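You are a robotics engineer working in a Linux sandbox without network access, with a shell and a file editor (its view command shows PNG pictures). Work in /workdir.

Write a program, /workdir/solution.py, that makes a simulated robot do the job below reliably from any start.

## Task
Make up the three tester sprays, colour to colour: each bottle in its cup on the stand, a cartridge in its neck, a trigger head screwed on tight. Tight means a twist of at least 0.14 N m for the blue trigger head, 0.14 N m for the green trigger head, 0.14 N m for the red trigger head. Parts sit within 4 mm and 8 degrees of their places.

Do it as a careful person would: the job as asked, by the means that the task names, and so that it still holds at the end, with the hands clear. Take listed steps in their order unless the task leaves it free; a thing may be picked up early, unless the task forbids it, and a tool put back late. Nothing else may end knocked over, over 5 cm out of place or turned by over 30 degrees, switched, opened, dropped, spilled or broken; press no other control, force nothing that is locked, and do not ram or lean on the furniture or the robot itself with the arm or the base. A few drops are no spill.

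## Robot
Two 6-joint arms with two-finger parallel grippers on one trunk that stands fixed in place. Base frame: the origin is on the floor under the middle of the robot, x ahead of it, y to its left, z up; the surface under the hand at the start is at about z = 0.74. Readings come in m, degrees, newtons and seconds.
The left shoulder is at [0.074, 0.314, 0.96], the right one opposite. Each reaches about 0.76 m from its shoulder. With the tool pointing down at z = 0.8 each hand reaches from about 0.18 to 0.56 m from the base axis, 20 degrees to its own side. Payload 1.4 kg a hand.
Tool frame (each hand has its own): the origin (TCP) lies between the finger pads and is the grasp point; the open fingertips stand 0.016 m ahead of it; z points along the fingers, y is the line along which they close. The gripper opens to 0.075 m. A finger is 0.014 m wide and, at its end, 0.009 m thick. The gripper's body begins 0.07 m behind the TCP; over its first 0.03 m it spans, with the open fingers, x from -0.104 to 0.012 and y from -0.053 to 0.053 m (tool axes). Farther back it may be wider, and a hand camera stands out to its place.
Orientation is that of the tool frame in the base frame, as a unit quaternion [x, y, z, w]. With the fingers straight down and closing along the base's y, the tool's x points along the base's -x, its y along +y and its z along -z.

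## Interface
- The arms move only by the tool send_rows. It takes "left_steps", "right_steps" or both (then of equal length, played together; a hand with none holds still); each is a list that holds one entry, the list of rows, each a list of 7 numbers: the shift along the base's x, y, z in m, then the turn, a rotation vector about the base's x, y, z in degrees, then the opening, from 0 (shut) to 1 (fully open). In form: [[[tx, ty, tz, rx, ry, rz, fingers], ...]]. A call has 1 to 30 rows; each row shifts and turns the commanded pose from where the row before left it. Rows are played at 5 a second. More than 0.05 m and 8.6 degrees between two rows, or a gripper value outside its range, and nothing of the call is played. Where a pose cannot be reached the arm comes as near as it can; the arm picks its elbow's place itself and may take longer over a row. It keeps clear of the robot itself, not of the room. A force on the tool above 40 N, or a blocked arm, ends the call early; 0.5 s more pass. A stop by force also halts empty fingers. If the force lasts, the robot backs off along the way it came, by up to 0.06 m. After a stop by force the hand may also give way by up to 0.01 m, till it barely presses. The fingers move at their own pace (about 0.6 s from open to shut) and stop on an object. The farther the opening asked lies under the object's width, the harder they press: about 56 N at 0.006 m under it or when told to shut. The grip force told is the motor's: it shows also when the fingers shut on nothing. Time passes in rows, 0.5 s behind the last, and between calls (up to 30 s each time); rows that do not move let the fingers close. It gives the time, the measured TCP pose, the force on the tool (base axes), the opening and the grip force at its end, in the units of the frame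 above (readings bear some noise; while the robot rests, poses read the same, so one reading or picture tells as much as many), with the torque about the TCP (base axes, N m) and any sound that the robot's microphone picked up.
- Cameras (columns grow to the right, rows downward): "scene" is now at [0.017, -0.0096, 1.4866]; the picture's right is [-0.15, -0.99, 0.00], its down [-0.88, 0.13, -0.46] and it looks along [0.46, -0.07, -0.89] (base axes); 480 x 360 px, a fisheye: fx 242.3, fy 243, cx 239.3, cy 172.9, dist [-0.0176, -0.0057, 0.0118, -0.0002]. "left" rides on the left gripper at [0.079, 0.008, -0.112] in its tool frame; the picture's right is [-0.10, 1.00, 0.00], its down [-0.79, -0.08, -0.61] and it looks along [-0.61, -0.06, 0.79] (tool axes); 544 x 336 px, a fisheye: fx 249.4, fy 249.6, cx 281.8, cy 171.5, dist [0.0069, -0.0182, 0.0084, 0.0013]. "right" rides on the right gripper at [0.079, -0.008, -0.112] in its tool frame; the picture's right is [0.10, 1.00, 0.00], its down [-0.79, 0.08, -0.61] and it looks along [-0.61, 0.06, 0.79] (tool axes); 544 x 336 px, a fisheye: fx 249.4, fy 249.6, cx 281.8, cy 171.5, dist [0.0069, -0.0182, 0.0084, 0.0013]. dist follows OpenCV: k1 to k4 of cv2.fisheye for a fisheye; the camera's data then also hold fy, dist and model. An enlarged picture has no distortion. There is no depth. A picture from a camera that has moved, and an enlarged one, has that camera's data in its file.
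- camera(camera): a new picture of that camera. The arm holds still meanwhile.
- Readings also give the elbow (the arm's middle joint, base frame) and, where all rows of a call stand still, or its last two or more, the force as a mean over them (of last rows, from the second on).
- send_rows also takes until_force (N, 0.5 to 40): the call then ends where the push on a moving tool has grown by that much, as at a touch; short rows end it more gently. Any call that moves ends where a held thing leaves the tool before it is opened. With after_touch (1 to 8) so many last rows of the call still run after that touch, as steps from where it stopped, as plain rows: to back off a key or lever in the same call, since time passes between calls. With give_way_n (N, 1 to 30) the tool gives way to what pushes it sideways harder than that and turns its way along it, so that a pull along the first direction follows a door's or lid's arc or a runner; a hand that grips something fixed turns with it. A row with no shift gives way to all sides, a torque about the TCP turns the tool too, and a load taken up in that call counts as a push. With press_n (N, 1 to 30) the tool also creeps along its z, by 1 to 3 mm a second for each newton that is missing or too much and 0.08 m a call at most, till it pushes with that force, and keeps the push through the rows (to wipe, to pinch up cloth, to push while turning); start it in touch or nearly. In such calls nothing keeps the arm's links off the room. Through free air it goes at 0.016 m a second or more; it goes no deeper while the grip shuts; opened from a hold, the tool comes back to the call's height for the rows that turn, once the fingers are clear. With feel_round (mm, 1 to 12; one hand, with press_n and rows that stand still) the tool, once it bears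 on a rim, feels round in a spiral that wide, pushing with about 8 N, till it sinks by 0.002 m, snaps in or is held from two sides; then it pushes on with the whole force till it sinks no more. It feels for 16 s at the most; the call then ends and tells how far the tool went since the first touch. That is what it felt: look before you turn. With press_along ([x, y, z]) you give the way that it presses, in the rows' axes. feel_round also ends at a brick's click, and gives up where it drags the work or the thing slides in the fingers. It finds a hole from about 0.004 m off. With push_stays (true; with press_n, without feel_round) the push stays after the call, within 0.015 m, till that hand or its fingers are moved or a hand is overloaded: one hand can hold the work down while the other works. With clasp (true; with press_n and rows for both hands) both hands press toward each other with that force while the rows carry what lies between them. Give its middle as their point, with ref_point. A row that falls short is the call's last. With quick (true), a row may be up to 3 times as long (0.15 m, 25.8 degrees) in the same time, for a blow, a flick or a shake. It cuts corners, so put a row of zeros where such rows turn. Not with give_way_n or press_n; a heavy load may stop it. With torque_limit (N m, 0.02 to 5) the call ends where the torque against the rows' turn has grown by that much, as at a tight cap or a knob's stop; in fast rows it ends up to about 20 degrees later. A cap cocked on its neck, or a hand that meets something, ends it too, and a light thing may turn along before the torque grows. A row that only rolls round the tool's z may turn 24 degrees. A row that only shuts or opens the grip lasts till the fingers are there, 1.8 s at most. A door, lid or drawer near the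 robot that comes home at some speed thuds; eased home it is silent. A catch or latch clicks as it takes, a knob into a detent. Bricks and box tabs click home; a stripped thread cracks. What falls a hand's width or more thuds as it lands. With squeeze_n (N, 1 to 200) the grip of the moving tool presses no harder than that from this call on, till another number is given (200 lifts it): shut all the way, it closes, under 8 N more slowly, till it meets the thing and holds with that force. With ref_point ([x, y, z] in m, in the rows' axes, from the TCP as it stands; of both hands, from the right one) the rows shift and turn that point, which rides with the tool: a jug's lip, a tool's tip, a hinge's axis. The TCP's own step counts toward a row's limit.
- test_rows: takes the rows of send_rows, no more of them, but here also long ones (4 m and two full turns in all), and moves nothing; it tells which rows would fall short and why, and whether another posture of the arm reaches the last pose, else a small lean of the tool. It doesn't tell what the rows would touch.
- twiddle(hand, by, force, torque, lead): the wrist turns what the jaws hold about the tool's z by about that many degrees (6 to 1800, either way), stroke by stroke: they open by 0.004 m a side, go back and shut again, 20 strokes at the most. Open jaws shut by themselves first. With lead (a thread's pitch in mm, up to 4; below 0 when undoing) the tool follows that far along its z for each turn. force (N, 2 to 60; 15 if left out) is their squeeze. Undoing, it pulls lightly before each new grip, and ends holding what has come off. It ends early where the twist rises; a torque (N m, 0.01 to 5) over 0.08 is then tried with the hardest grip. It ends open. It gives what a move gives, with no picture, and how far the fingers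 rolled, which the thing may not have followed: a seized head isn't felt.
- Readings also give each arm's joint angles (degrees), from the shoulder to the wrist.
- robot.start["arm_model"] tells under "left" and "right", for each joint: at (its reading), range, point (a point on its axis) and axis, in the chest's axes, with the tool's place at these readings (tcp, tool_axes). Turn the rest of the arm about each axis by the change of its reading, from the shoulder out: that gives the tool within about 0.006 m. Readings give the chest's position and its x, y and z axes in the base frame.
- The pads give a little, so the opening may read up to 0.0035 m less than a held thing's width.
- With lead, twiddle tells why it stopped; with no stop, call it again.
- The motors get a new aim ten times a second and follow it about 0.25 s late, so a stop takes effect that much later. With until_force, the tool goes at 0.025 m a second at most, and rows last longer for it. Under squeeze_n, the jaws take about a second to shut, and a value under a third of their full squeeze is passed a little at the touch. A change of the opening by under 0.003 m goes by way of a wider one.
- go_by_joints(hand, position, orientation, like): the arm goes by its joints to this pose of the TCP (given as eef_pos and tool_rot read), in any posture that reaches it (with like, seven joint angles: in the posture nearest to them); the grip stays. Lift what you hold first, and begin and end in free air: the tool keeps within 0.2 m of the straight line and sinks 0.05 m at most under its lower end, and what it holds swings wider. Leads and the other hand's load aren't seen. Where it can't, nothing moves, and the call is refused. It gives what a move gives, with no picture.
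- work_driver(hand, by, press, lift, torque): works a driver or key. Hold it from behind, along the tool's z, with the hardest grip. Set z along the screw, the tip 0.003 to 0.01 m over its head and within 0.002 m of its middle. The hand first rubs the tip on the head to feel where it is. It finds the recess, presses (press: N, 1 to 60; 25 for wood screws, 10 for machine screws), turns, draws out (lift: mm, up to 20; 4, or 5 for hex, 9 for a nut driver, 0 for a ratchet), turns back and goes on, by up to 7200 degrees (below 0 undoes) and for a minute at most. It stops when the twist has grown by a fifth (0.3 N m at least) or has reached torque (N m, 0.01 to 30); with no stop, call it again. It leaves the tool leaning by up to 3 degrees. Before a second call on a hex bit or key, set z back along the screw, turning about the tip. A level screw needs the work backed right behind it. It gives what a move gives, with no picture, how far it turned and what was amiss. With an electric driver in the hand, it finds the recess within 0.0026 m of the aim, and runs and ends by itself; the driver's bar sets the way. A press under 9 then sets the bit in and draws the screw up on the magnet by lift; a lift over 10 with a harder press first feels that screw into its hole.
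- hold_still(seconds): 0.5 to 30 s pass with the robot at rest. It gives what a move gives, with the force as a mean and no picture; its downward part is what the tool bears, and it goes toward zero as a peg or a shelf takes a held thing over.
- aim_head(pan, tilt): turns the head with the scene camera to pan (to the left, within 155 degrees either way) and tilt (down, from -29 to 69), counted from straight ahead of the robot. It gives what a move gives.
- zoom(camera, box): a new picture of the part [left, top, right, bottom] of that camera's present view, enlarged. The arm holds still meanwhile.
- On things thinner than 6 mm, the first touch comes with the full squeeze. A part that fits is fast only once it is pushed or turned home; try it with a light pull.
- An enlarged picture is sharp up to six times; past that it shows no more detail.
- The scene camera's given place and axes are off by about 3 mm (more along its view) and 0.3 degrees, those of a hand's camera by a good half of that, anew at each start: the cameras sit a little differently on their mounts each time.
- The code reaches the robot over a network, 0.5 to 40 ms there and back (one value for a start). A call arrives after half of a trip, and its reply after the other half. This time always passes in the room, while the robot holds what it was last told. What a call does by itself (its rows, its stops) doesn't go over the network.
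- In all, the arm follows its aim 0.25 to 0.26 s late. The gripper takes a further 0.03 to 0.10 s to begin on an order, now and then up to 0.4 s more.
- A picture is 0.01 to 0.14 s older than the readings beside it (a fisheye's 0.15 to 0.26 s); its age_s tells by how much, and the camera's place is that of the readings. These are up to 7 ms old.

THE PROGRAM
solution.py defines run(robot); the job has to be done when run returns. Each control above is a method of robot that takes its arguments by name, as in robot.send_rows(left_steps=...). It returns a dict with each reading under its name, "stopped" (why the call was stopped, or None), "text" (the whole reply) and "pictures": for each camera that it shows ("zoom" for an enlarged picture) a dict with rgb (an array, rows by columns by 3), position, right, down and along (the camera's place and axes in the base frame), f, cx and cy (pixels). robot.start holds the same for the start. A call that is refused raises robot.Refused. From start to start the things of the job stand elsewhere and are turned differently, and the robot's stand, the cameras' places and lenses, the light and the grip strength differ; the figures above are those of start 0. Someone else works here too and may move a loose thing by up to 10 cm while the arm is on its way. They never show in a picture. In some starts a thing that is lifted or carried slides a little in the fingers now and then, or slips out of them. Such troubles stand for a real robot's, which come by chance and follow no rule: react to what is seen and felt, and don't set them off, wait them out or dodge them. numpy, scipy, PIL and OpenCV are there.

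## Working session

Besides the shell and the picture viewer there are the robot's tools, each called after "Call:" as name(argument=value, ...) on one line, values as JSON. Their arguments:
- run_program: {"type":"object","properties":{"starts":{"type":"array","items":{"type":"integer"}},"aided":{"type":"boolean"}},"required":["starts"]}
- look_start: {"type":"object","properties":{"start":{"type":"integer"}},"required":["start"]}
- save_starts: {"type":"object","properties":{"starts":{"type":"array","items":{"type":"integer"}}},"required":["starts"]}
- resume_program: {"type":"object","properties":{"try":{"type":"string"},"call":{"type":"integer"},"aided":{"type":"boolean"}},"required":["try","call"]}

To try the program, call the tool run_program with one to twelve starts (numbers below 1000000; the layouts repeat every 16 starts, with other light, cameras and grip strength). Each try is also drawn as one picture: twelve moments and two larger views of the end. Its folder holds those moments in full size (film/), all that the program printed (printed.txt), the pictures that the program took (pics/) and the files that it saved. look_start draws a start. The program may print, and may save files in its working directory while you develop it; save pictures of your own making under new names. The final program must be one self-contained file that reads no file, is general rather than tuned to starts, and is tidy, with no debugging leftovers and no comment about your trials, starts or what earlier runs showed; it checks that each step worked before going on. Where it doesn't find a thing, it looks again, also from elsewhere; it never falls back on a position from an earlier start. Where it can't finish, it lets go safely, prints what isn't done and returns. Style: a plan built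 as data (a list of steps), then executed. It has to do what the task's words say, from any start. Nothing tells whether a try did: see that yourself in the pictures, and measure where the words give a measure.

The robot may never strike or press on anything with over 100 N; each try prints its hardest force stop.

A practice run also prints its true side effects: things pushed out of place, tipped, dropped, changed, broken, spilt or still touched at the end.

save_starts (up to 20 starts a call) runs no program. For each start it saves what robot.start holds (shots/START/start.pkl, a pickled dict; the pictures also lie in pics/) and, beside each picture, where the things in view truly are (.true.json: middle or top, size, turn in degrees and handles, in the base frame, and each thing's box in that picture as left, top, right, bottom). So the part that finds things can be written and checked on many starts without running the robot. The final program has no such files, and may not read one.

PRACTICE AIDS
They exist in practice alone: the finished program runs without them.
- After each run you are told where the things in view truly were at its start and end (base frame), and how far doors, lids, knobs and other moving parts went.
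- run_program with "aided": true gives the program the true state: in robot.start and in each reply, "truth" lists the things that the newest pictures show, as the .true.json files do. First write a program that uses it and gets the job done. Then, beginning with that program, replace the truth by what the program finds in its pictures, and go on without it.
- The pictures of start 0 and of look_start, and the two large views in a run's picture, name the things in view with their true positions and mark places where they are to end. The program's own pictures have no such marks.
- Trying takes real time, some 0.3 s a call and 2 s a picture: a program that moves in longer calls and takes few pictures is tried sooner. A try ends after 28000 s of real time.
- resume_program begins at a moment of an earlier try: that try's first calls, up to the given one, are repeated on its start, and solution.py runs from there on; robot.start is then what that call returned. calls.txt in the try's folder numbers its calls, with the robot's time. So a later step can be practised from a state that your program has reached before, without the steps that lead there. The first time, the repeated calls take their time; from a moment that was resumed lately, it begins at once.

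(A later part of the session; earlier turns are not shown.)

```bash
cd /workdir/src; cat h_plan.py; cat f_cell.py
```

```text
# ---------------------------------------------------------------- finding things, at first and again

def outlooks(cell):
    """Whole pictures of the counter from ever new places, with the hands out of the way."""
    for arm in cell.arms.values():
        back_off(cell, arm)
        travel(cell, arm, aside(arm))
    for pan in (0, 30, -30):
        yield cell.turn_head(pan, 56)
    for arm in cell.arms.values():
        travel(cell, arm, station(arm, 0.30, 0.22, 0, 10))
        yield cell.shoot(arm.eye)
        travel(cell, arm, aside(arm))


def places_for(cell, thing, view):
    """Where a thing may be, as (anchor, pose, deviations)."""
    if thing.name in FIXTURES:
        poses = [thing.local] * (thing.anchor is not None) + find_fixture(view, thing.name)
        return [(cell.counter, pose, spread((7, 7, 0.1), (0.02, 0.02, 3))) for pose in poses]
    holder, loose = holder_of(cell, thing), spread(2, (2, 2, 20 if thing.kind == 'head' else 1))
    yaw = thing.local.yaw - holder.pose.yaw
    return [(*thing.home, loose), (holder, upright(mm(z=sunk(thing)), yaw - wrap(yaw, 180) * (thing.kind == 'bottle')), loose)]


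def survey(cell, *lost):
    """Finds stand, board, rack and the `lost` parts, and lets each hand's camera see them."""
    missing = [*cell.fixtures.values(), *lost]
    for view in outlooks(cell):
        missing = [thing for thing in missing if not cell.settle(thing, view, places_for(cell, thing, view))]
        if not missing:
            break
    else:
        raise Trouble(f'the {missing[0].name} is not to be seen')
    for part in cell.parts.values():
        part.home = part.home or (part.anchor, part.local)
    for arm in cell.arms.values():
        for pose in (station(arm, 0.30, 0.33, 0, 15), watch_post(arm, cell.fixtures['stand'])):
            travel(cell, arm, pose)
            predicted = arm.pose  # DEV
            cell.look([cell.shoot(arm.eye)])
            note('moved by', arm.pose.minus(predicted) / spread(1, 1))  # DEV


def recover(cell, part):
    """Keeps hold of a part that is still in the fingers, opens them otherwise, and finds everything anew."""
    in_hand = isinstance(part.anchor, Arm) and abs(part.anchor.grip(0) - KINDS[part.kind].width) < 3.5
    if not in_hand:
        cell.belief.put(part, None, part.pose, np.zeros(6))
    for arm in cell.arms.values():
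        if not arm.held and arm.opening < BODY_OPENING:
            arm.grip(BODY_OPENING)
    survey(cell, *[part] * (not in_hand))


def put_back(cell, arm):
    """Returns the held part to the place that it came from."""
    part = arm.held
    kind, (fixture, place) = KINDS[part.kind], part.home
    goal = fixture.pose @ place @ part.local.inv()
    if part.kind == 'cartridge':
        goal = upright((fixture.pose @ place).p, part.pose.yaw - arm.pose.heading) @ part.local.inv()
    back_off(cell, arm)
    travel(cell, arm, goal.raised(kind.lift))
    arm.line(goal, stride=8, free=False)
    cell.belief.put(part, fixture, place, LOOSENESS[part.kind])
    let_go(arm, kind.opening, kind.rise)


def review(cell, _):
    """Draws both hands back and looks once more at all that is on the stand."""
    stand = cell.fixtures['stand']
    for arm in cell.arms.values():
        stand_by(cell, arm, stand)
    cell.confirm([cell.shoot(arm.eye) for arm in cell.arms.values()],
                 [stand] + [part for part in cell.riders(stand)[1:] if part.kind == 'head'])


# ---------------------------------------------------------------- the plan

Step = namedtuple('Step', 'aim act is_done part')
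ATTEMPTS = 4


def make_plan(cell):
    """Bottles, then cartridges, then heads; each row begins at the cup farthest from the store that it comes from."""
    def row(kind):
        store = cell.fixtures[SLOTS[kind][0]]
        colours = sorted(COLOURS, key=lambda colour: -np.linalg.norm(cell.parts['cup', colour].pose.p - store.pose.p))
        return [cell.parts[kind, colour] for colour in colours]

    plan = [Step('in its cup', transfer, is_seated, bottle) for bottle in row('bottle')]
    plan += [Step('in its bottle', transfer, is_seated, cartridge) for cartridge in row('cartridge')]
    for head in row('head'):
        plan += [Step('on its bottle', transfer, is_seated, head), Step('tight', tighten, is_tight, head)]
    return plan


def attempt(cell, action, *arguments):
    """Runs an action and tells whether it went without trouble."""
    try:
        action(cell, *arguments)
        return True
    except (Trouble, cell.robot.Refused) as trouble:
        print(f'{action.__name__}: {trouble}')
        note('TROUBLE', action.__name__, trouble)  # DEV
        return False


def execute(cell, plan):
    """Does each step whose colour has come that far, looking anew and trying again after trouble."""
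    for index, step in enumerate(plan):
        if any(not other.is_done(cell, other.part) for other in plan[:index] if other.part.colour == step.part.colour):
            continue
        checkpoint(cell, index, step)  # DEV
        for tried in range(ATTEMPTS):
            if tried and not attempt(cell, recover, step.part):
                continue
            if step.is_done(cell, step.part) or attempt(cell, step.act, step.part) and step.is_done(cell, step.part):
                break
        if isinstance(step.part.anchor, Arm):
            attempt(cell, put_back, step.part.anchor)


def run(robot):
    cell = Workplace(robot)
    if not any(attempt(cell, survey) for _ in range(2)):
        print('Not done: nothing was made up, as the things were not found.')
        return
    plan = make_plan(cell)
    execute(cell, plan)
    attempt(cell, review, None)
    undone = [f'{step.part.name} {step.aim}' for step in plan if not step.is_done(cell, step.part)]
    print('Not done: ' + ', '.join(undone) if undone else 'All three sprays are made up.')
# ---------------------------------------------------------------- the workplace

FIXTURES = ('stand', 'board', 'rack')
LOOSENESS = {  # how far a part may lie off its place on a fixture
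    'cup': spread(0.05, 0.02),
    'bottle': spread((0.7, 0.7, 0.1), (0.3, 0.3, 1.5)),
    'cartridge': spread((0.7, 0.7, 0.1), (1, 1, 0.01)),
    'head': spread((0.7, 0.7, 0.1), (0.7, 0.7, 6)),
}
CLOSE_MATCH = 0.75
GOOD_MATCH = 0.55
FAIR_MATCH = 0.36


class Part(Body):
    """A cup, bottle, cartridge or trigger head. `home` is the (fixture, pose) where it first stood.

    A head also has the degrees that it was turned on, and how many strokes in a row ended at the tight twist.
    """

    def __init__(self, kind, colour):
        super().__init__(f'{colour} {kind}', part_shape(kind, colour))
        self.kind, self.colour, self.home, self.screwed, self.stops = kind, colour, None, 0.0, 0


class Workplace:
    """The arms, the cameras and the things of the job. A thing whose place is unknown has no anchor."""

    def __init__(self, robot):
        self.robot, self.belief, self.lenses = robot, Belief(), {}
        left, right = (Arm(robot, side, self.belief) for side in ('left', 'right'))
        self.arms, left.other, right.other = {'left': left, 'right': right}, right, left
        self.overhead, self.counter = (self.belief.add(Body(name), np.zeros(6)) for name in ('scene', 'counter'))
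        self.fixtures = {name: self.belief.add(Body(name, fixture_shape(name)), np.zeros(6)) for name in FIXTURES}
        self.parts = {(kind, colour): self.belief.add(Part(kind, colour), np.zeros(6))
                      for kind in SLOTS for colour in COLOURS}

    @property
    def things(self):
        """The things whose place is known."""
        roots = [self.counter, *self.arms.values()]
        return [body for body in [*self.fixtures.values(), *self.parts.values()] if any(map(body.rides_on, roots))]

    def riders(self, anchor):
        return [body for body in self.things if body.rides_on(anchor)]

    def shoot(self, eye, around=None, radius=None):
        """A whole picture from a camera, or an enlarged one of what lies within `radius` mm of a point."""
        if around is None:
            picture = self.robot.camera(camera=eye.name)['pictures'][eye.name]
            view = self.lenses[eye.name] = View(picture, eye)
        else:
            lens = self.lenses[eye.name]
            half = np.clip(lens.f[0] * radius * MM / np.linalg.norm(around - eye.pose.p), 36, 150)
            centre = np.clip(lens.project(around), half, lens.size - half)
            frame = [int(round(edge)) for edge in (*(centre - half), *(centre + half))]
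            picture = self.robot.zoom(camera=eye.name, box=frame)['pictures']['zoom']
            view = View(picture, eye, lens.white)
        if eye is not self.overhead:
            eye.anchor.take_picture_reading(picture)
        return view

    def look(self, views, unsure=(), bodies=None):
        """Fits all things to these views. The `unsure` ones, and what rides on them, are searched for."""
        scene = self.things + list(self.arms.values())
        moving = list(unsure) + list(self.arms.values())
        steady = [body for body in self.things if not any(map(body.rides_on, moving))]
        searches = [([view], steady) for view in views if steady] + [(views, self.riders(body)) for body in unsure]
        for arm in self.arms.values():
            self.belief.fade(arm.slots[12:], np.full(6, 0.98), JOINT_PLAY)
        traces = fit(self.belief, views, bodies or self.things, scene, searches)
        note_look(self, views, traces)  # DEV
        return traces

    def confirm(self, views, wanted, unsure=()):
        """Looks, and keeps what was learned only if each wanted thing is seen about where it was believed.

        Unless all matches at once, it allows the joints more play, and then the wanted things a slide.
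        """
        before, best = self.belief.save(), (-np.inf,)
        for play, slide in ((0.0, 0.0), (0.7, 0.0), (0.7, 1.0)):
            self.belief.restore(before)
            for arm in self.arms.values():
                arm.loosen(play)
            for body in wanted:
                self.loosen(body, slide)
            traces = self.look(views, wanted if slide else unsure)
            matches = [agreement(traces, *self.riders(body)) for body in wanted]
            overall = [agreement([trace], *self.things) for trace in traces] or [0.0]
            note('confirm', play, slide, [(body.name, int(100 * match)) for body, match in zip(wanted, matches)], np.array(overall))  # DEV
            if np.mean(matches) + np.mean(overall) > best[0] + 0.06:
                best = np.mean(matches) + np.mean(overall), matches, self.belief.save()
                note('SLID' if slide else 'PLAY') if play else 0  # DEV
            if min(matches + overall) > CLOSE_MATCH:
                break
        self.belief.restore(best[2] if min(best[1]) > FAIR_MATCH else before)
        if min(best[1]) <= FAIR_MATCH:
            raise Trouble(f'the {wanted[np.argmin(best[1])].name} is not seen where it should be')

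    def loosen(self, body, share):
        """A thing may have slid: in the fingers, over the counter or in its holder."""
        if isinstance(body.anchor, Arm):
            self.belief.loosen(body, share * spread((4, 0.2, 4), (0.5, 7, 0.5)), np.zeros(3))
        elif body.anchor is self.counter:
            self.belief.loosen(body, share * spread((8, 8, 0), (0, 0, 3)))
        elif body.anchor:
            self.belief.loosen(body, share * spread(2, (2, 2, 10 if body.kind == 'head' else 1)))

    def turn_head(self, pan, tilt):
        self.robot.aim_head(pan=pan, tilt=tilt)
        picture = self.robot.camera(camera='scene')['pictures']['scene']
        self.belief.put(self.overhead, None, camera_pose(picture), spread(3, 0.35))
        self.lenses['scene'] = View(picture, self.overhead)
        return self.lenses['scene']

    def stock(self, fixture, view):
        """Puts parts on a fixture's places, in the order of colours that the picture shows."""
        for kind, (name, slots) in SLOTS.items():
            if name == fixture.name:
                places = [Pose(p=mm(*slot)) for slot in slots]

                def likeness(place, colour):
                    solids = self.parts[kind, colour].solids[:2]
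                    points = np.concatenate([(solid.corners + solid.centre) / 2 for solid in solids])
                    return view.likeness((fixture.pose @ place).apply(points)[None], solids[0].colour).mean()

                order = max(itertools.permutations(COLOURS), key=lambda order: sum(map(likeness, places, order)))
                for place, colour in zip(places, order):
                    self.belief.put(self.parts[kind, colour], fixture, place, LOOSENESS[kind])

    def match_at(self, thing, view):
        """Takes an enlarged picture of where a thing is believed, and tells how well it and its load match there."""
        corners = corners_of(self.riders(thing))
        middle = (corners.min(0) + corners.max(0)) / 2
        close = self.shoot(view.eye, middle, np.linalg.norm(corners - middle, axis=1).max() / MM + 25)
        traces = self.look([close, view], [thing], self.riders(thing))
        load = [body for body in self.riders(thing) if body is not thing]
        return (agreement(traces, thing) + agreement(traces, *load or [thing])) / 2

    def settle(self, thing, view, places):
        """Tries a thing at each (anchor, pose, deviations), leaves it at the best and tells whether that matches."""
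        before, best = self.belief.save(), (GOOD_MATCH, None)
        for place in places:
            self.belief.restore(before)
            fresh = thing.anchor is None
            self.belief.put(thing, *place)
            if fresh:
                self.stock(thing, view)
            match = self.match_at(thing, view)
            note('try', thing.name, thing.pose.p / MM, 'yaw %.0f' % thing.pose.yaw, 'match %.2f' % match, vs_truth(thing))  # DEV
            if match > best[0]:
                best = match, self.belief.save()
        self.belief.restore(best[1] or before)
        return best[1] is not None
```

```bash
cd /workdir/src; cat a_geom.py b_shapes.py c_belief.py
```

```text
"""Makes up three tester sprays: bottles into cups, cartridges into necks, trigger heads screwed on.

Known shapes are fitted to the edges in the pictures. One Gaussian belief holds the errors of all
things, cameras and arms together, so every look also calibrates the arm that takes it.
"""
import itertools
from collections import namedtuple

import cv2
import numpy as np
from scipy.linalg import block_diag
from scipy.optimize import nnls
from scipy.spatial import ConvexHull
from scipy.spatial.transform import Rotation

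MM = 0.001
DEG = np.pi / 180
UP = np.array([0.0, 0.0, 1.0])
COUNTER = 0.74
COLOURS = ('blue', 'green', 'red')


class Trouble(Exception):
    """A step did not work as it should."""


# ---------------------------------------------------------------- poses

def unit(v):
    return v / np.maximum(np.linalg.norm(v, axis=-1, keepdims=True), 1e-12)


def rot(vector):
    return Rotation.from_rotvec(vector).as_matrix()


def rot_z(degrees):
    return rot(UP * degrees * DEG)


def rotvec(matrix):
    return Rotation.from_matrix(matrix).as_rotvec()


def wrap(degrees, period=360.0):
    return (degrees + period / 2) % period - period / 2


def bearing(vector):
    return np.arctan2(vector[1], vector[0]) / DEG


def mm(x=0.0, y=0.0, z=0.0):
    return np.array([x, y, z], float) * MM


def spread(shift, turn):
    """Six standard deviations, from mm and degrees (one number for all axes, or three)."""
    return np.r_[np.ones(3) * shift * MM, np.ones(3) * turn * DEG]


def lever(arm):
    """Turns a small motion (shift, turn) of one point into that of the point `arm` farther on."""
    matrix = np.eye(6)
    matrix[:3, 3:] = np.cross(np.eye(3), arm).T
    return matrix


class Pose:
    """A rigid placement: rotation matrix R and position p."""

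    def __init__(self, R=None, p=(0, 0, 0)):
        self.R = np.eye(3) if R is None else np.array(R, float)
        self.p = np.array(p, float)

    def __matmul__(self, other):
        return Pose(self.R @ other.R, self.R @ other.p + self.p)

    def inv(self):
        return Pose(self.R.T, -self.R.T @ self.p)

    def apply(self, points):
        return np.asarray(points, float) @ self.R.T + self.p

    def moved(self, step):
        """Shifted by step[:3] and turned about its own origin by step[3:], in the outer axes."""
        step = np.asarray(step, float)
        return Pose(rot(step[3:]) @ self.R if len(step) > 3 else self.R, self.p + step[:3])

    def raised(self, millimetres):
        return self.moved(mm(z=millimetres))

    def minus(self, other):
        return np.r_[self.p - other.p, rotvec(self.R @ other.R.T)]

    def turned(self, degrees, about):
        """Turned about the vertical through the point `about`."""
        return Pose(rot_z(degrees) @ self.R, rot_z(degrees) @ (self.p - about) + about)

    def line_to(self, goal, stride, turn=7.0):
        """Tool poses on the straight way to `goal`, `stride` mm and `turn` degrees apart at most, facing forward."""
        swing = goal.heading - self.heading
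        step = goal.turned(-swing, goal.p).minus(self)
        angle = np.hypot(swing, np.linalg.norm(step[3:]) / DEG)
        count = int(max(np.linalg.norm(step[:3]) / MM / stride, angle / turn)) + 1
        shares = np.arange(1, count + 1) / count
        return [self.moved(step * share).moved(np.r_[0, 0, 0, 0, 0, swing * share * DEG]) for share in shares]

    @property
    def heading(self):
        """Of a tool: the way that it faces, across the line along which its fingers close."""
        return bearing(np.cross(self.R[:, 1], UP))

    @property
    def yaw(self):
        return bearing([self.R[0, 0] + self.R[1, 1], self.R[1, 0] - self.R[0, 1]])

    @property
    def lean(self):
        return np.arccos(np.clip(self.R[2, 2], -1, 1)) / DEG


def upright(p, yaw=0.0):
    return Pose(rot_z(yaw), p)


def tool_axes(heading, tilt):
    """Fingers leaning `tilt` degrees from straight down toward `heading`, closing level."""
    return rot_z(heading) @ rot([0, (180 - tilt) * DEG, 0])


# ---------------------------------------------------------------- shapes, in mm

RGB = {
    'counter': (180, 170, 150), 'wood': (140, 105, 65), 'plate': (55, 60, 70), 'yellow': (190, 190, 30),
    'red': (165, 35, 30), 'green': (30, 105, 45), 'blue': (35, 70, 150), 'white': (190, 188, 182),
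    'clear red': (165, 65, 65), 'clear green': (65, 120, 70), 'clear blue': (70, 90, 160), 'robot': (40, 40, 40),
}
SHEEN = {'red': 110, 'green': 90, 'blue': 110}

CUP_RIM = 31.7
BOTTLE_TOP = 136.0
FLANGE = 41.5
CARTRIDGE_TOP = 53.0
COLLAR_TOP = 29.4
HEAD_TOP = 67.0
TUBE = 98.0
THREAD_TOP = 126.5
THREAD_PITCH = 3.0
THREAD_TURN = 540.0

SLOTS = {  # kind of part: the fixture that it stands on, and its three places there
    'cup': ('stand', [(x, 5.9, 9) for x in (-118, 0, 118)]),
    'bottle': ('board', [(-38, y, 8) for y in (-90, 0, 90)]),
    'cartridge': ('board', [(50, y, 8) for y in (-90, 0, 90)]),
    'head': ('rack', [(0, y, 112) for y in (-90, 0, 90)]),
}


class Solid:
    """A convex solid of one colour. Only traced solids are fitted; the others merely hide things."""

    def __init__(self, corners, colour, traced=True):
        self.corners = np.asarray(corners, float) * MM
        self.colour, self.traced, self.clear = colour, traced, colour.startswith('clear')
        hull = ConvexHull(self.corners)
        _, first, face = np.unique(hull.equations.round(6) + 0.0, axis=0, return_index=True, return_inverse=True)
        self.planes, face = hull.equations[first], face.ravel()
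        self.edges = np.array([
            (*np.delete(hull.simplices[a], k), face[a], face[b])
            for a in range(len(face)) for k, b in enumerate(hull.neighbors[a]) if a < b and face[a] != face[b]])
        self.centre = (self.corners.min(0) + self.corners.max(0)) / 2
        self.radius = np.linalg.norm(self.corners - self.centre, axis=1).max()

    def outline(self, eye):
        """Edges between faces that look toward the eye and faces that look away."""
        front = self.planes[:, :3] @ eye + self.planes[:, 3] > 0
        return self.edges[front[self.edges[:, 2]] != front[self.edges[:, 3]], :2]

    def distance(self, points):
        return (points @ self.planes[:, :3].T + self.planes[:, 3]).max(-1)

    def depth(self, eye, rays):
        """Distance along each unit ray to the solid, inf where it misses."""
        depth = np.full(len(rays), np.inf)
        to_centre = self.centre - eye
        near = to_centre @ to_centre - np.maximum(rays @ to_centre, 0) ** 2 < self.radius ** 2
        if near.any():
            slope = rays[near] @ self.planes[:, :3].T
            t = -(self.planes[:, :3] @ eye + self.planes[:, 3]) / np.where(np.abs(slope) < 1e-12, 1e-12, slope)
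            enter = np.where(slope < 0, t, -np.inf).max(1)
            leave = np.where(slope >= 0, t, np.inf).min(1)
            depth[near] = np.where((enter < leave) & (enter > 0), enter, np.inf)
        return depth


def box(x, y, z, at=(0, 0)):
    """Corners of a box; each of x, y, z is a range or a half width."""
    x, y, z = (side if isinstance(side, tuple) else (-side, side) for side in (x, y, z))
    return [(at[0] + a, at[1] + b, c) for a in x for b in y for c in z]


def ring(radius, z, at=(0, 0), flats=(0, 0)):
    """Corners of a circle, drawn out to a rounded rectangle by `flats`."""
    angles = (np.arange(28) + 0.5) * 2 * np.pi / 28
    way = np.c_[np.cos(angles), np.sin(angles)]
    return [(*point, z) for point in at + radius * way + np.sign(way) * flats]


def drum(radius, low, high, at=(0, 0)):
    return ring(radius, low, at) + ring(radius, high, at)


def slab(profile, half_width, bevel):
    """Corners of an (x, z) profile drawn out along y, with bevelled edges."""
    profile = np.array(profile, float)
    normal = unit(np.roll(profile, -1, 0) - profile)[:, ::-1] * [1, -1]
    normal *= np.sign(np.sum(normal * (profile.mean(0) - profile)))
    before = np.roll(normal, 1, 0)
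    inner = profile + bevel * (normal + before) / (1 + np.sum(normal * before, 1))[:, None]
    layers = [(inner - bevel * normal, half_width - bevel), (inner - bevel * before, half_width - bevel),
              (inner, half_width)]
    return [(x, y, z) for outline, half in layers for x, z in outline for y in (-half, half)]


def fixture_shape(name):
    if name == 'stand':
        return [Solid(box(160, 55, (0, 9)), 'plate'), Solid(box(150, (-51.1, -31.4), (9, 9.2)), 'yellow')]
    if name == 'board':
        holders = [drum(15, 8, 32, slot[:2]) for slot in SLOTS['cartridge'][1]]
        frames = [box(35, 27, (8, 17), slot[:2]) for slot in SLOTS['bottle'][1]]
        return [Solid(corners, 'wood') for corners in [box(85, 135, (0, 8))] + holders + frames]
    shelves = [box(21.9, 135.6, (top - 5.9, top)) for top in (48.5, 112)]
    posts = [box(21.9, 4, (8, 112), (0, y)) for y in (-131.6, 131.6)]
    return [Solid(corners, 'wood') for corners in [box(60, 140, (0, 7.7))] + shelves + posts]


def part_shape(kind, colour):
    if kind == 'cup':
        wall = [(0, 0), (0, CUP_RIM), (2.4, CUP_RIM), (4.65, CUP_RIM - 7), (4.65, 0)]
        ends = [[(s * (33.3 - d), y, z) for d, z in wall for y in (-25.7, 25.7)] for s in (-1, 1)]
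        sides = [[(x, s * (25.7 - d), z) for d, z in wall for x in (-33.3, 33.3)] for s in (-1, 1)]
        return [Solid(corners, colour) for corners in ends + sides]
    if kind == 'bottle':
        belly = ring(11, 0, flats=(15.9, 8.2)) + ring(11, 95.6, flats=(15.9, 8.2)) + ring(14.5, 115.8)
        curve = [(side * x, y) for x, y in ((21.2, 17.5), (16, 19.0), (7, 19.5)) for side in (-1, 1)]
        labels = [Solid([(x, side * y, z) for x, y in curve for z in heights], paint) for side in (-1, 1)
                  for heights, paint in (((39, 57.5), colour), ((57.5, 74.3), 'white'), ((74.3, 90), colour))]
        return [Solid(corners, 'clear ' + colour) for corners in (belly, drum(13.2, 115.8, BOTTLE_TOP))] + labels
    if kind == 'cartridge':
        return [Solid(drum(12.3, FLANGE, CARTRIDGE_TOP), colour), Solid(drum(9.5, 0, FLANGE), colour)]
    collar = drum(17.2, 0, COLLAR_TOP) + drum(18, 1, COLLAR_TOP - 1)
    body = [(-24.2, 48.6), (-24.2, 53.7), (-9.4, HEAD_TOP), (36, HEAD_TOP), (36, 49.3), (11.9, 40.6), (-19.5, 40.6)]
    trigger = [(x, y, z) for x, z in ((24, 42), (33, 42), (39, 15), (36, 15)) for y in (-5, 5)]
    white = [drum(9, COLLAR_TOP, 40.6), box((36, 47), 7, (49, 63)), trigger, drum(2, -TUBE, 0)]
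    return [Solid(collar, colour), Solid(slab(body, 11.8, 1.6), colour)] + [Solid(c, 'white', False) for c in white]


def hand_shape(gap):
    """What the gripper hides in a picture, in its tool frame."""
    finger = [(9, -2, 19), (-9, -2, 19), (0, 9, 19), (15, -2, -72), (15, 34, -72), (-85, -2, -72), (-85, 34, -72)]
    fingers = [[(x, side * (gap / 2 + y), z) for x, y, z in finger] for side in (-1, 1)]
    return [Solid(corners, 'robot', False) for corners in fingers + [box((-106, 22), 75, (-200, -66))]]


def hand_balls(gap):
    """Balls (x, y, z, radius) that cover fingers, gripper and camera, in the tool frame and in m."""
    finger = [(0, 4, 9, 7), (-4, 7, -8, 11), (-10, 10, -26, 17), (-20, 14, -50, 24), (-55, 14, -55, 22)]
    balls = [(x, side * (gap / 2 + y), z, r) for x, y, z, r in finger for side in (-1, 1)]
    balls += [(x, y, -88, 25) for x in (-10, -45, -85) for y in (-38, 0, 38)]
    return np.array(balls + [(-44, 0, -135, 50), (30, 0, -122, 12), (52, 0, -118, 12), (82, 0, -116, 22)]) * MM


# ---------------------------------------------------------------- what is believed about places

class Body:
    """Solids that move together. `local` is their pose on the `anchor` that they ride on, if any."""

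    def __init__(self, name, solids=(), local=None, anchor=None):
        self.name, self.solids, self.local, self.anchor = name, solids, local or Pose(), anchor
        self.slots = None

    @property
    def pose(self):
        return self.local if self.anchor is None else self.anchor.pose @ self.local

    def rides_on(self, other):
        return self is other or (self.anchor is not None and self.anchor.rides_on(other))

    def twist(self):
        """The body's motion, taken at the base origin, for a unit of each of its own errors."""
        axes = np.eye(3) if self.anchor is None else self.anchor.pose.R
        return lever(-self.pose.p) @ block_diag(axes, axes)

    @property
    def state(self):
        return self.local

    @state.setter
    def state(self, state):
        self.local = state

    def nudge(self, step):
        self.local = self.local.moved(step)


def corners_of(bodies):
    return np.concatenate([body.pose.apply(solid.corners) for body in bodies for solid in body.solids])


class Belief:
    """One Gaussian over the errors of all bodies."""

    def __init__(self):
        self.bodies, self.cov = [], np.zeros((0, 0))

    def add(self, body, deviations):
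        body.slots = np.arange(len(self.cov), len(self.cov) + len(deviations))
        self.bodies.append(body)
        self.cov = block_diag(self.cov, np.diag(np.square(deviations)))
        return body

    def twist(self, body):
        twist = np.zeros((6, len(self.cov)))
        while body is not None:
            twist[:, body.slots] = body.twist()
            body = body.anchor
        return twist

    def doubt(self, body, other, point):
        """How errors move `body` against `other` at `point`, and the covariance of that motion."""
        twist = lever(point) @ (self.twist(body) - self.twist(other))
        return twist, twist @ self.cov @ twist.T

    def nudge(self, step):
        for body in self.bodies:
            body.nudge(step[body.slots])

    def fade(self, slots, keep, deviations):
        """Keeps only the share `keep` of what is known about these errors."""
        self.cov[slots] *= np.reshape(keep, (-1, 1))
        self.cov[:, slots] *= keep
        self.cov[slots, slots] += (1 - np.square(keep)) * np.square(deviations)

    def loosen(self, body, deviations, pivot=None):
        """The body may have moved by so much, turning about `pivot` (in its anchor's frame)."""
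        matrix = lever(np.zeros(3) if pivot is None else body.local.p - pivot)
        self.cov[np.ix_(body.slots, body.slots)] += matrix @ np.diag(np.square(deviations)) @ matrix.T

    def put(self, body, anchor, local, deviations, pivot=None):
        body.anchor, body.local = anchor, local
        self.fade(body.slots, 0.0, 0.0)
        self.loosen(body, deviations, pivot)

    def save(self):
        return self.cov.copy(), [(body.anchor, body.state) for body in self.bodies]

    def restore(self, saved):
        self.cov = saved[0].copy()
        for body, (anchor, state) in zip(self.bodies, saved[1]):
            body.anchor, body.state = anchor, state
```

```bash
cd /workdir/src; cat d_vision.py devkit.py x_7.py t_log.py t_replay.py
```

```text
# ---------------------------------------------------------------- fitting shapes to pictures

PIXEL_CENTRE = -0.35
LENS_RIM = 1.05
BLOOM = 0.9
FAINTEST_EDGE = 8.0
EDGE_REDUNDANCY = 8.0


def camera_pose(picture):
    axes = np.c_[picture['right'], picture['down'], picture['along']]
    return Pose(Rotation.from_matrix(axes).as_matrix(), picture['position'])


class View:
    """One picture. `eye` is a Body whose pose is the camera's (x right, y down, z along)."""

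    def __init__(self, picture, eye, white=None):
        self.eye = eye
        self.f = np.array([picture['f'], picture.get('fy', picture['f'])])
        self.centre = np.array([picture['cx'], picture['cy']]) + PIXEL_CENTRE
        self.dist = picture.get('dist')
        rgb = picture['rgb'].astype(np.float32)
        self.size = np.array(rgb.shape[1::-1])
        self.white = self.counter_colour(rgb) if white is None else white
        self.rgb = rgb * (np.float32(RGB['counter']) / self.white)
        self.blurs = {}

    @staticmethod
    def counter_colour(rgb):
        """The colour of counter and wall, which fill most of any whole picture."""
        pixels = rgb[::4, ::4].reshape(-1, 3)
        pixels = pixels[pixels.min(1) >= 0.55 * pixels.max(1)]
        light = pixels.sum(1)
        return np.maximum(np.median(pixels[light >= 0.7 * np.percentile(light, 75)], axis=0), 1)

    def pixels_of(self, seen):
        """Pixels of points given in the camera's frame."""
        r = np.maximum(np.hypot(seen[..., 0], seen[..., 1]), 1e-9)
        angle = np.arctan2(r, seen[..., 2])
        if self.dist is None:
            radius = np.tan(np.minimum(angle, 1.5))
        else:
            a2, k = np.minimum(angle, 1.4) ** 2, self.dist
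            radius = angle * (1 + a2 * (k[0] + a2 * (k[1] + a2 * (k[2] + a2 * k[3]))))
        return self.centre + self.f * seen[..., :2] * (radius / r)[..., None]

    def project(self, points):
        return self.pixels_of(self.eye.pose.inv().apply(points))

    def inside(self, uv, margin=3):
        ok = np.all((uv > margin) & (uv < self.size - 1 - margin), axis=-1)
        if self.dist is not None:
            ok &= np.linalg.norm((uv - self.centre) / self.f, axis=-1) < LENS_RIM
        return ok

    def sample(self, uv, sigma):
        if sigma not in self.blurs:
            self.blurs[sigma] = cv2.GaussianBlur(self.rgb, (0, 0), sigma)
        flat = uv.reshape(-1, uv.shape[-2], 2).astype(np.float32)
        colours = cv2.remap(self.blurs[sigma], flat[..., 0], flat[..., 1], cv2.INTER_LINEAR,
                            borderMode=cv2.BORDER_REPLICATE)
        return colours.reshape(*uv.shape[:-1], 3)

    def likeness(self, points, colour):
        """How much the picture has this colour (0 to 1) where it shows each point."""
        def tint(rgb):
            change = np.log((np.asarray(rgb) + 12.0) / (np.array(RGB['counter']) + 12.0))
            return change - 0.7 * change.mean(-1, keepdims=True)

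        uv = self.project(points)
        seen, wanted = tint(self.sample(uv, 0.6)), tint(RGB[colour])
        hue = np.clip((unit(seen) @ unit(wanted) - 0.8) / 0.13, 0, 1)
        return hue * np.clip(2 * (seen @ wanted) / (wanted @ wanted) - 0.3, 0, 1) * self.inside(uv)


def cast(bodies, eye, rays):
    """For each ray: the depths of the first opaque and the first clear solid, and the colour of the nearer one."""
    depths, colours = np.full((2, len(rays)), np.inf), np.full((2, len(rays)), 'counter', object)
    for body in bodies:
        pose = body.pose
        local_eye, local_rays = pose.inv().apply(eye), rays @ pose.R
        for solid in body.solids:
            depth, layer = solid.depth(local_eye, local_rays), int(solid.clear)
            colours[layer, depth < depths[layer]] = solid.colour
            depths[layer] = np.minimum(depths[layer], depth)
    return *depths, np.where(depths[1] < depths[0], colours[1], colours[0])


class Trace:
    """Points along the visible outlines of bodies in one view, with the colour step expected at each."""

    def __init__(self, view, bodies, scene, spacing=5.0):
        self.view, self.bodies = view, bodies
        eye = view.eye.pose.p
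        solids = [(index, solid) for index, body in enumerate(bodies) for solid in body.solids if solid.traced]
        marks = [self.outline_points(solid, bodies[index].pose, spacing) for index, solid in solids]
        source = np.repeat(np.arange(len(solids)), [len(mark) for mark in marks])
        marks = np.concatenate(marks)
        shown = view.inside(view.project(marks[:, 1]))
        source, (local, point, along, out) = source[shown], marks[shown].transpose(1, 0, 2)
        colour = np.array([solid.colour for _, solid in solids], object)[source]
        clear = np.array([solid.clear for _, solid in solids])[source]
        distance = np.linalg.norm(point - eye, axis=1)
        nudge = out * np.clip(2.0 * distance / view.f[0], 0.4 * MM, 2 * MM)[:, None]
        depth_in, veil_in, seen_in = cast(scene, eye, unit(point - 0.5 * nudge - eye))
        depth_out, veil_out, seen_out = cast(scene, eye, unit(point + nudge - eye))
        near = distance - 4 * MM
        keep = (np.minimum(depth_out, veil_out) > near) & (seen_out != colour) & (seen_out != 'robot')
        keep &= np.where(clear, (depth_in > near) & (veil_out >= depth_out), seen_in == colour)
        self.owner = np.array([index for index, _ in solids])[source][keep]
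        self.source = source[keep]  # DEV
        self.local, self.noise = local[keep], np.hypot(0.35, 0.25 * MM * view.f[0] / distance[keep])
        step = [np.subtract(RGB[a], RGB[b]) + SHEEN.get(a, 0) * np.array([[0], [0.5], [1]])
                for a, b in zip(colour[keep], seen_out[keep])]
        self.step = unit(np.reshape(step, (-1, 3, 3)))
        point, along, out = point[keep], along[keep], out[keep]
        uv = view.project(point)
        self.normal = unit(view.project(point + along * 1e-4) - uv)[:, ::-1] * [1, -1]
        self.normal *= np.sign(np.sum(self.normal * (view.project(point + out * 1e-4) - uv), 1))[:, None]
        self.found, self.target = np.zeros(len(uv), bool), np.zeros(len(uv))

    def outline_points(self, solid, pose, spacing):
        """For each point: its place on the body and in the room, the way along the outline and out of it."""
        eye = pose.inv().apply(self.view.eye.pose.p)
        a, b = solid.corners[solid.outline(eye).T]
        gap = max(1.2 * MM, spacing * np.linalg.norm(solid.centre - eye) / self.view.f[0])
        length = np.linalg.norm(np.cross(b - a, unit(a - eye)), axis=1)
        marks = np.arange(gap / 2, length.sum(), gap)
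        edge = np.minimum(np.searchsorted(np.cumsum(length), marks), len(length) - 1)
        share = (np.cumsum(length)[edge] - marks) / length[edge]
        local = a[edge] + (b - a)[edge] * share[:, None]
        along = unit(b - a)[edge]
        out = unit(np.cross(along, local - eye))
        out *= np.sign(np.sum(out * (local - solid.corners.mean(0)), 1))[:, None]
        return np.stack([local, pose.apply(local), along @ pose.R.T, out @ pose.R.T], 1)

    def points(self):
        points = np.zeros_like(self.local)
        for index, body in enumerate(self.bodies):
            points[self.owner == index] = body.pose.apply(self.local[self.owner == index])
        return points

    def strength(self, uv, sigma):
        """How clearly the expected colour step shows at pixels uv[point, k]."""
        across = self.normal[:, None] * sigma
        change = self.view.sample(uv - across, sigma) - self.view.sample(uv + across, sigma)
        size = np.linalg.norm(change, axis=-1)
        likeness = (change @ self.step.transpose(0, 2, 1)).max(-1) / (size + 1e-6)
        return size * np.clip(2 * likeness - 0.4, 0, 1) * self.view.inside(uv, 2)

    def scores(self, steps, pivot, sigma):
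        """How well the points would meet edges after each trial step (shift, and turn about `pivot`)."""
        points, to_camera, scores = self.points() - pivot, self.view.eye.pose.inv(), []
        for chunk in np.array_split(steps, 1 + len(steps) * len(points) // 200000):
            moved = (points @ rot(chunk[:, 3:]).transpose(0, 2, 1)).transpose(1, 0, 2) + pivot + chunk[:, :3]
            strength = self.strength(self.view.pixels_of(to_camera.apply(moved)), sigma)
            scores.append(np.mean(strength / (strength + 25), 0))
        return np.concatenate(scores)

    def match(self, reach):
        """Finds the nearest good edge across each point, within `reach` pixels."""
        offsets = np.arange(-np.ceil(reach) - 1, np.ceil(reach) + 1.1, 0.5)
        uv = self.view.project(self.points())
        strength = self.strength(uv[:, None] + self.normal[:, None] * offsets[:, None], 0.8)
        left, middle, right = strength[:, :-2], strength[:, 1:-1], strength[:, 2:]
        merit = np.sqrt(middle) * np.exp(-(offsets[1:-1] / reach) ** 2)
        merit[(middle < left) | (middle < right) | (middle < FAINTEST_EDGE)] = 0
        rows, best = np.arange(len(uv)), merit.argmax(1)
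        left, middle, right = left[rows, best], middle[rows, best], right[rows, best]
        self.found = merit[rows, best] > 0
        offset = self.found * (offsets[1:-1][best] + (left - right) / np.minimum(left - 2 * middle + right, -1e-6) / 4)
        sides = uv[:, None] + self.normal[:, None] * (offset[:, None] + [-2, 2])[..., None]
        inner, outer = self.view.sample(sides, 0.8).sum(-1).T
        self.target = np.sum(uv * self.normal, 1) + offset - BLOOM * (inner - outer) / (inner + outer + 1)

    def linearise(self):
        """Each point's miss in pixels, and how it changes with its body's motion at the base origin."""
        points = self.points()
        across = np.sum(self.view.project(points + 1e-5 * np.eye(4)[:, None, 1:]) * self.normal, -1)
        slope = ((across[1:] - across[0]) / 1e-5).T
        return self.target - across[0], np.c_[slope, np.cross(points, slope)]

    def hits(self, bodies):
        """For each outline point of these bodies, whether it lies on an edge."""
        chosen = np.array([body in bodies for body in self.bodies])[self.owner]
        return (self.found & (np.abs(self.linearise()[0]) < 0.5 + 2 * self.noise))[chosen]


def agreement(traces, *bodies):
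    """The share of the bodies' outlines that lies on edges; 0 where too little of them shows."""
    hits = np.concatenate([trace.hits(bodies) for trace in traces] + [[]])
    return hits.mean() if len(hits) >= 12 else 0.0


def search(belief, views, bodies, scene):
    """Coarsely aligns bodies that move together, by trying out poses that the belief allows."""
    traces = [trace for trace in (Trace(view, bodies, scene, 9.0) for view in views) if len(trace.local) >= 6]
    step = np.zeros(len(belief.cov))
    if not traces:
        return step
    pivot = traces[0].points().mean(0)
    twist, cov = belief.doubt(bodies[0], traces[0].view.eye, pivot)
    slope = traces[0].linearise()[1] @ lever(-pivot)
    pixels = np.sqrt(np.mean(np.sum(slope @ cov * slope, 1)))
    if pixels < 2:
        return step
    root = np.linalg.cholesky(cov + 1e-14 * np.eye(6))
    random = np.random.default_rng(0)
    best, width = np.zeros((1, 6)), 1.3
    for count in (int(np.clip(30 * pixels ** 2, 600, 6000)), 1200, 800, 500):
        draws = np.r_[best, best[random.integers(len(best), size=count)] + width * random.normal(size=(count, 6))]
        sigma = float(np.clip(np.round(pixels * width / 4), 1, 4))
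        scores = np.average([trace.scores(draws @ root.T, pivot, sigma) for trace in traces], 0,
                            [len(trace.local) for trace in traces])
        best = draws[np.argsort(0.002 * np.sum(draws ** 2, 1) - scores)[:max(3, count // 150)]]
        width /= 2.5
    step = belief.cov @ twist.T @ np.linalg.solve(root.T, best[0])
    belief.nudge(step)
    return step


def fit(belief, views, bodies, scene, searches, reaches=(6, 4, 3, 2)):
    """Updates the belief till the outlines of `bodies` agree with the pictures, after coarse (views, bodies) searches."""
    moved = sum(search(belief, *task, scene) for task in searches) + np.zeros(len(belief.cov))
    for reach in reaches:
        traces = [trace for trace in (Trace(view, bodies, scene) for view in views) if len(trace.local)]
        for trace in traces:
            trace.match(reach * (trace.view.f[0] / 250) ** 0.5)
        for tolerance in (2 * reach, reach, reach / 2):
            twists = np.array([belief.twist(body) for body in bodies])
            normal, pull = np.zeros_like(belief.cov), np.zeros(len(belief.cov))
            for trace in traces:
                miss, slope = trace.linearise()
                jacobian = np.einsum('nk,nkj->nj', slope, (twists - belief.twist(trace.view.eye))[trace.owner])
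                weight = trace.found / (1 + (miss / trace.noise / max(1.5, tolerance)) ** 2) ** 2
                weight /= trace.noise ** 2 * EDGE_REDUNDANCY
                normal += jacobian.T @ (jacobian * weight[:, None])
                pull += jacobian.T @ (miss * weight)
            gain = np.eye(len(pull)) + belief.cov @ normal
            step = np.linalg.solve(gain, belief.cov @ pull - moved)
            belief.nudge(step)
            moved += step
    cov = np.linalg.solve(gain, belief.cov)
    belief.cov = (cov + cov.T) / 2
    return traces


class CounterMap:
    """The counter as a map, on which a picture tells how well a thing would fit at each place and yaw."""
    CELL, YAWS = 0.006, np.arange(-180, 180, 5)

    def __init__(self, view):
        self.view = view
        x, y = np.meshgrid(np.arange(0.15, 0.8, self.CELL), np.arange(-0.66, 0.66, self.CELL), indexing='ij')
        self.grid = np.stack([x, y, np.full_like(x, COUNTER)], -1)

    def gather(self, layer, point, yaw):
        """What the layer holds under a point of the thing, for each place of the thing."""
        x, y, _ = rot_z(yaw) @ point / self.CELL
        return cv2.warpAffine(np.float32(layer), np.float32([[1, 0, -y], [0, 1, -x]]), layer.shape[::-1])

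    def colour_score(self, points, colour):
        layers = [self.view.likeness(self.grid + UP * point[2], colour) for point in points]
        return np.log(np.array([np.mean([self.gather(*pair, yaw) for pair in zip(layers, points)], 0)
                                for yaw in self.YAWS]) + 0.25)

    def rim_score(self, plate):
        """How clearly the four upper edges of a flat box show against the counter."""
        top, scores = plate.corners.max(0), []
        colours = self.view.sample(self.view.project(self.grid + UP * top[2]), 1.0)
        slope = np.stack(np.gradient(colours @ unit(np.subtract(RGB['counter'], RGB[plate.colour]))), -1)
        for yaw, side in itertools.product(self.YAWS, range(4)):
            edge = np.maximum(3 * slope @ rot_z(yaw + 90 * side)[:2, 0] - 2 * np.linalg.norm(slope, axis=-1), 0)
            points = [top * (rot_z(90 * side) @ [1, share, 0]) for share in np.linspace(-0.85, 0.85, 8)]
            scores.append(np.mean([self.gather(edge / (edge + 8), point, yaw) for point in points], 0))
        return np.log(np.reshape(scores, (len(self.YAWS), 4, *edge.shape)) + 0.25).sum(1)

    def best_poses(self, scores):
        """The best pose and its close rivals."""
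        poses, enough = [], scores.max() - 1.5
        while len(poses) < 4 and scores.max() > enough:
            k, i, j = np.unravel_index(scores.argmax(), scores.shape)
            poses.append(upright(self.grid[i, j], self.YAWS[k]))
            scores[np.abs(wrap(self.YAWS - self.YAWS[k])) < 40, max(i - 6, 0):i + 7, max(j - 6, 0):j + 7] = -np.inf
        return poses


def find_fixture(view, name):
    """The likeliest poses of a fixture anywhere on the counter, by its rim, its colours and those of its parts."""
    chart, solids = CounterMap(view), fixture_shape(name)
    scores = chart.rim_score(solids[0])
    for solid in solids[:2]:
        if len(solid.corners) == 8:
            scores += chart.colour_score(solid.centre + (solid.corners[1::2] - solid.centre) * [0.8, 0.8, 1], solid.colour)
    for kind, (fixture, slots) in SLOTS.items():
        if fixture == name:
            shapes = [part_shape(kind, colour)[:2] for colour in COLOURS]
            table = [[chart.colour_score([mm(*slot) + solid.centre for solid in shape], shape[0].colour) for shape in shapes]
                     for slot in slots]
            scores += 0.5 * np.max([sum(row[k] for row, k in zip(table, order)) for order in itertools.permutations(range(3))], 0)
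    return chart.best_poses(scores)
import os, pickle, time, sys
np.set_printoptions(precision=2, suppress=True, linewidth=220)
DEV = {'n': 0, 'truth': {}, 'save': True, 'dir': '.', 't0': time.time()}
TRUE_NAMES = {'stand': 'tester stand', 'rack': 'sprayer board'}
MID = {'bottle': 68, 'cartridge': 26.5, 'stand': 20.4, 'rack': 56}
def overlay(view, traces, scale=1):
    im = cv2.resize(np.clip(view.rgb, 0, 255).astype(np.uint8), None, fx=scale, fy=scale, interpolation=cv2.INTER_CUBIC)
    for t in traces:
        if t.view is view:
            for (u, v), o in zip((view.project(t.points()) + .5) * scale - .5, t.hits(t.bodies)):
                cv2.circle(im, (int(u * 8), int(v * 8)), 7, (0, 255, 255) if o else (255, 0, 255), -1, cv2.LINE_AA, 3)
    return np.ascontiguousarray(im if view.eye.name == 'scene' else im[::-1, ::-1])
def true_of(body):
    w = body.name.split()
    name = TRUE_NAMES.get(body.name) or {'bottle': '%s tester bottle', 'cartridge': '%s cartridge', 'head': '%s trigger head'}.get(w[-1], '%s') % w[0]
    return DEV['truth'].get(name)
def vs_truth(body):
    t = true_of(body); k = body.name.split()[-1]
    if t is None: return ''
    c = body.pose.apply(mm(11.4, 0, -15.5) if k == 'head' else mm(z=MID[k]))
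    return '%s dyaw %.0f lean %.1f/%d' % (((c - t['centre']) / MM).round(1), wrap(body.pose.yaw + 90 * (k == 'head') - t['yaw']), body.pose.lean, t['tilt'])
def short(b): return ''.join(w[0] if len(b.name.split()) > 1 and i == 0 else w[:3] for i, w in enumerate(b.name.split()))
def note_look(cell, views, traces):
    DEV['n'] += 1
    ag = ' '.join('%s:%d' % (short(b), 100 * a) for b in cell.things for a in [agreement(traces, b)] if 0 < a < 0.7 or b.anchor in cell.arms.values())
    note('look %d %s [%s] %.0fs' % (DEV['n'], '+'.join(v.eye.name + ('' if v.dist is not None else 'Z') for v in views), ag, time.time() - DEV['t0']))
    if DEV['save']:
        ims = [overlay(v, traces) for v in views]; h = max(i.shape[0] for i in ims)
        cv2.imwrite(DEV['dir'] + '/look%03d.jpg' % DEV['n'], np.hstack([np.pad(i, ((0, h - i.shape[0]), (0, 0), (0, 0))) for i in ims])[..., ::-1], [1, 92])
def note(*a):
    if DEV['save']:
        with open('notes.txt', 'a') as f: print('   ', *a, file=f)
    else: print('   ', *a)
class Recorder:
    def __init__(self, robot):
        self.robot, self.start, self.Refused, self.log = robot, robot.start, robot.Refused, []
    def __getattr__(self, name):
        def call(**kw):
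            t0 = time.time(); r = getattr(self.robot, name)(**kw); DEV[name] = DEV.get(name, 0) + time.time() - t0
            self.log.append((name, kw, r))
            if DEV.get('trace'): print('      >', name, r.get('clock'))
            digest(r)
            return r
        return call
    def dump(self):
        DEV['save'] and pickle.dump((self.start, self.log), open('log.pkl', 'wb'))
        print('real time %d' % (time.time() - DEV['t0']), {k: int(DEV[k]) for k in ('send_rows', 'camera', 'zoom') if k in DEV}, 'cpu %d' % time.process_time())
def digest(r):
    t = r.get('truth') or []
    for x in (t['things'] if isinstance(t, dict) else t):
        old = DEV['truth'].get(x['name'])
        loose = x['name'] in ('tester stand', 'sprayer board', 'bottle board') or x['name'].endswith(('tester bottle', 'cartridge', 'trigger head')) and max(old['centre'][2] if old else 0, x['centre'][2]) < {'bottle': .8165, 'cartridge': .78, 'head': .838}[x['name'].split()[-1]]
        if old and loose and np.linalg.norm(np.subtract(old['centre'], x['centre'])) > 0.0025:
            note('MOVED', x['name'], old['centre'], old.get('yaw'), '->', x['centre'], x.get('yaw'))
        DEV['truth'][x['name']] = x
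    for l in r.get('text', '').split('\n'):
        if l and 'pictures' in r and not r['pictures'] and not l.startswith(('clock', 'left_', 'right_', 'chest', 'head', 'left joints', 'right joints')): note('!', l[:200])
class Replay:
    class Refused(Exception): pass
    def __init__(self, run):
        self.start, self.log = pickle.load(open('/workdir/runs/%s/log.pkl' % run, 'rb')); self.i = 0
    def __getattr__(self, name):
        def call(**kw):
            j = self.i
            while self.log[j][0] != name: j += 1
            if name == 'send_rows' and j > self.i: return self.last
            self.i = j + 1; r = self.log[j][2]; digest(r)
            if name == 'send_rows': self.last = r
            return r
        return call
def freeze(cell, name):
    robot = cell.robot
    for o in [cell, *cell.arms.values()]: o.robot = None
    ids = {}
    def enc(o):
        if isinstance(o, (Body, Pose, Belief, View, Chain, Workplace)):
            if id(o) in ids: return ('@ref', ids[id(o)])
            ids[id(o)] = len(ids)
            return ('@obj', ids[id(o)], type(o).__name__, {k: enc(v) for k, v in vars(o).items() if k not in ('solids', 'blurs')})
        if isinstance(o, dict): return {k: enc(v) for k, v in o.items()}
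        if isinstance(o, list): return [enc(v) for v in o]
        if isinstance(o, tuple): return ('@tup', [enc(v) for v in o])
        return o
    DEV['save'] and pickle.dump(enc(cell), open(name, 'wb'))
    for o in [cell, *cell.arms.values()]: o.robot = robot
def thaw(robot, name):
    objs = {}
    def dec(o):
        if isinstance(o, tuple) and o and isinstance(o[0], str) and o[0] == '@ref': return objs[o[1]]
        if isinstance(o, tuple) and o and isinstance(o[0], str) and o[0] == '@obj':
            x = objs[o[1]] = object.__new__(globals()[o[2]])
            for k, v in o[3].items(): x.__dict__[k] = dec(v)
            if o[2] == 'View': x.blurs = {}
            if o[2] in ('Body', 'Part'): x.solids = ()
            return x
        if isinstance(o, tuple) and o and isinstance(o[0], str) and o[0] == '@tup': return tuple(dec(v) for v in o[1])
        if isinstance(o, dict): return {k: dec(v) for k, v in o.items()}
        if isinstance(o, list): return [dec(v) for v in o]
        return o
    cell = dec(pickle.load(open(name, 'rb')))
    for o in [cell, *cell.arms.values()]: o.robot = robot
    for n, b in cell.fixtures.items(): b.solids = fixture_shape(n)
    for k, b in cell.parts.items(): b.solids = part_shape(*k)
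    for a in cell.arms.values(): a.solids = hand_shape(a.gap)
    return cell
def checkpoint(cell, k, step):
    note('STEP', k, step.act.__name__, step.part.name, 'clock', max(a.reply['clock'] for a in cell.arms.values()), 'call', len(cell.robot.log))
    freeze(cell, 'cell%02d.pkl' % k)
plain_run = run
def run(robot):
    robot = Recorder(robot)
    try: plain_run(robot)
    finally: robot.dump()
exec(open('/workdir/src/lib.py').read())
run,a,b=sys.argv[1],int(sys.argv[2]),int(sys.argv[3])
st,log=pickle.load(open(f'../runs/{run}/log.pkl','rb'))
ch={s:Chain(st['arm_model'][s]) for s in ('left','right')}; cmd={}
print(ch['left'].limits)
def reset(r):
    for s in ch: q=np.array(r[s+'_joint angles'])[ch[s].moving]; cmd[s]=[ch[s].pose(q),q]
reset(st)
for i,(n,kw,r) in enumerate(log[:b]):
    if n!='send_rows': continue
    s='left' if 'left_steps' in kw else 'right'
    for w in np.array(kw[s+'_steps'][0]):
        cmd[s][0]=cmd[s][0].moved(w[:6]*np.repeat([1,DEG],3)); cmd[s][1]=ch[s].inverse([cmd[s][0]],cmd[s][1])[0][0]
    q=np.array(r[s+'_joint angles'])[ch[s].moving]
    if i>=a: print(i,s[0],len(kw[s+'_steps'][0]),q.round(1),(cmd[s][1]-q).round(1),r[s+'_force'],'%.0f'%(r[s+'_finger_gap']/MM),[l[:110] for l in r['text'].split('\n') if l and not l.startswith(('clock','left_','right_','chest','head','truth'))][:1] or '')
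    if r['stopped']: reset(r)
exec(open('/workdir/src/lib.py').read())
run=sys.argv[1]; steps=list(map(int,sys.argv[2:])); d='/tmp/rp_'+run; os.makedirs(d,exist_ok=True); os.chdir(d); open('notes.txt','w')
R=Replay(run)
marks={int(l.split()[1]):l.split() for l in open(f'/workdir/runs/{run}/notes.txt') if 'STEP' in l}
for k in steps:
    m=marks[k]; R.i=int(m[-1]); R.last=[r for n,_,r in R.log[:R.i] if n=='send_rows'][-1]
    for _,_,r in R.log[:R.i]: DEV['truth'].update({x['name']:x for t in [r.get('truth') or []] for x in (t['things'] if isinstance(t,dict) else t)})
    cell=thaw(R,f'/workdir/runs/{run}/cell%02d.pkl'%k); note(*m)
    end=int(marks[k+1][-1]) if k+1 in marks else len(R.log); full=R.log; R.log=full[:end]
    try: globals()[m[2]](cell,cell.parts[m[4],m[3]])
    except (Trouble,IndexError) as t: note('END',repr(t))
    R.log=full
```

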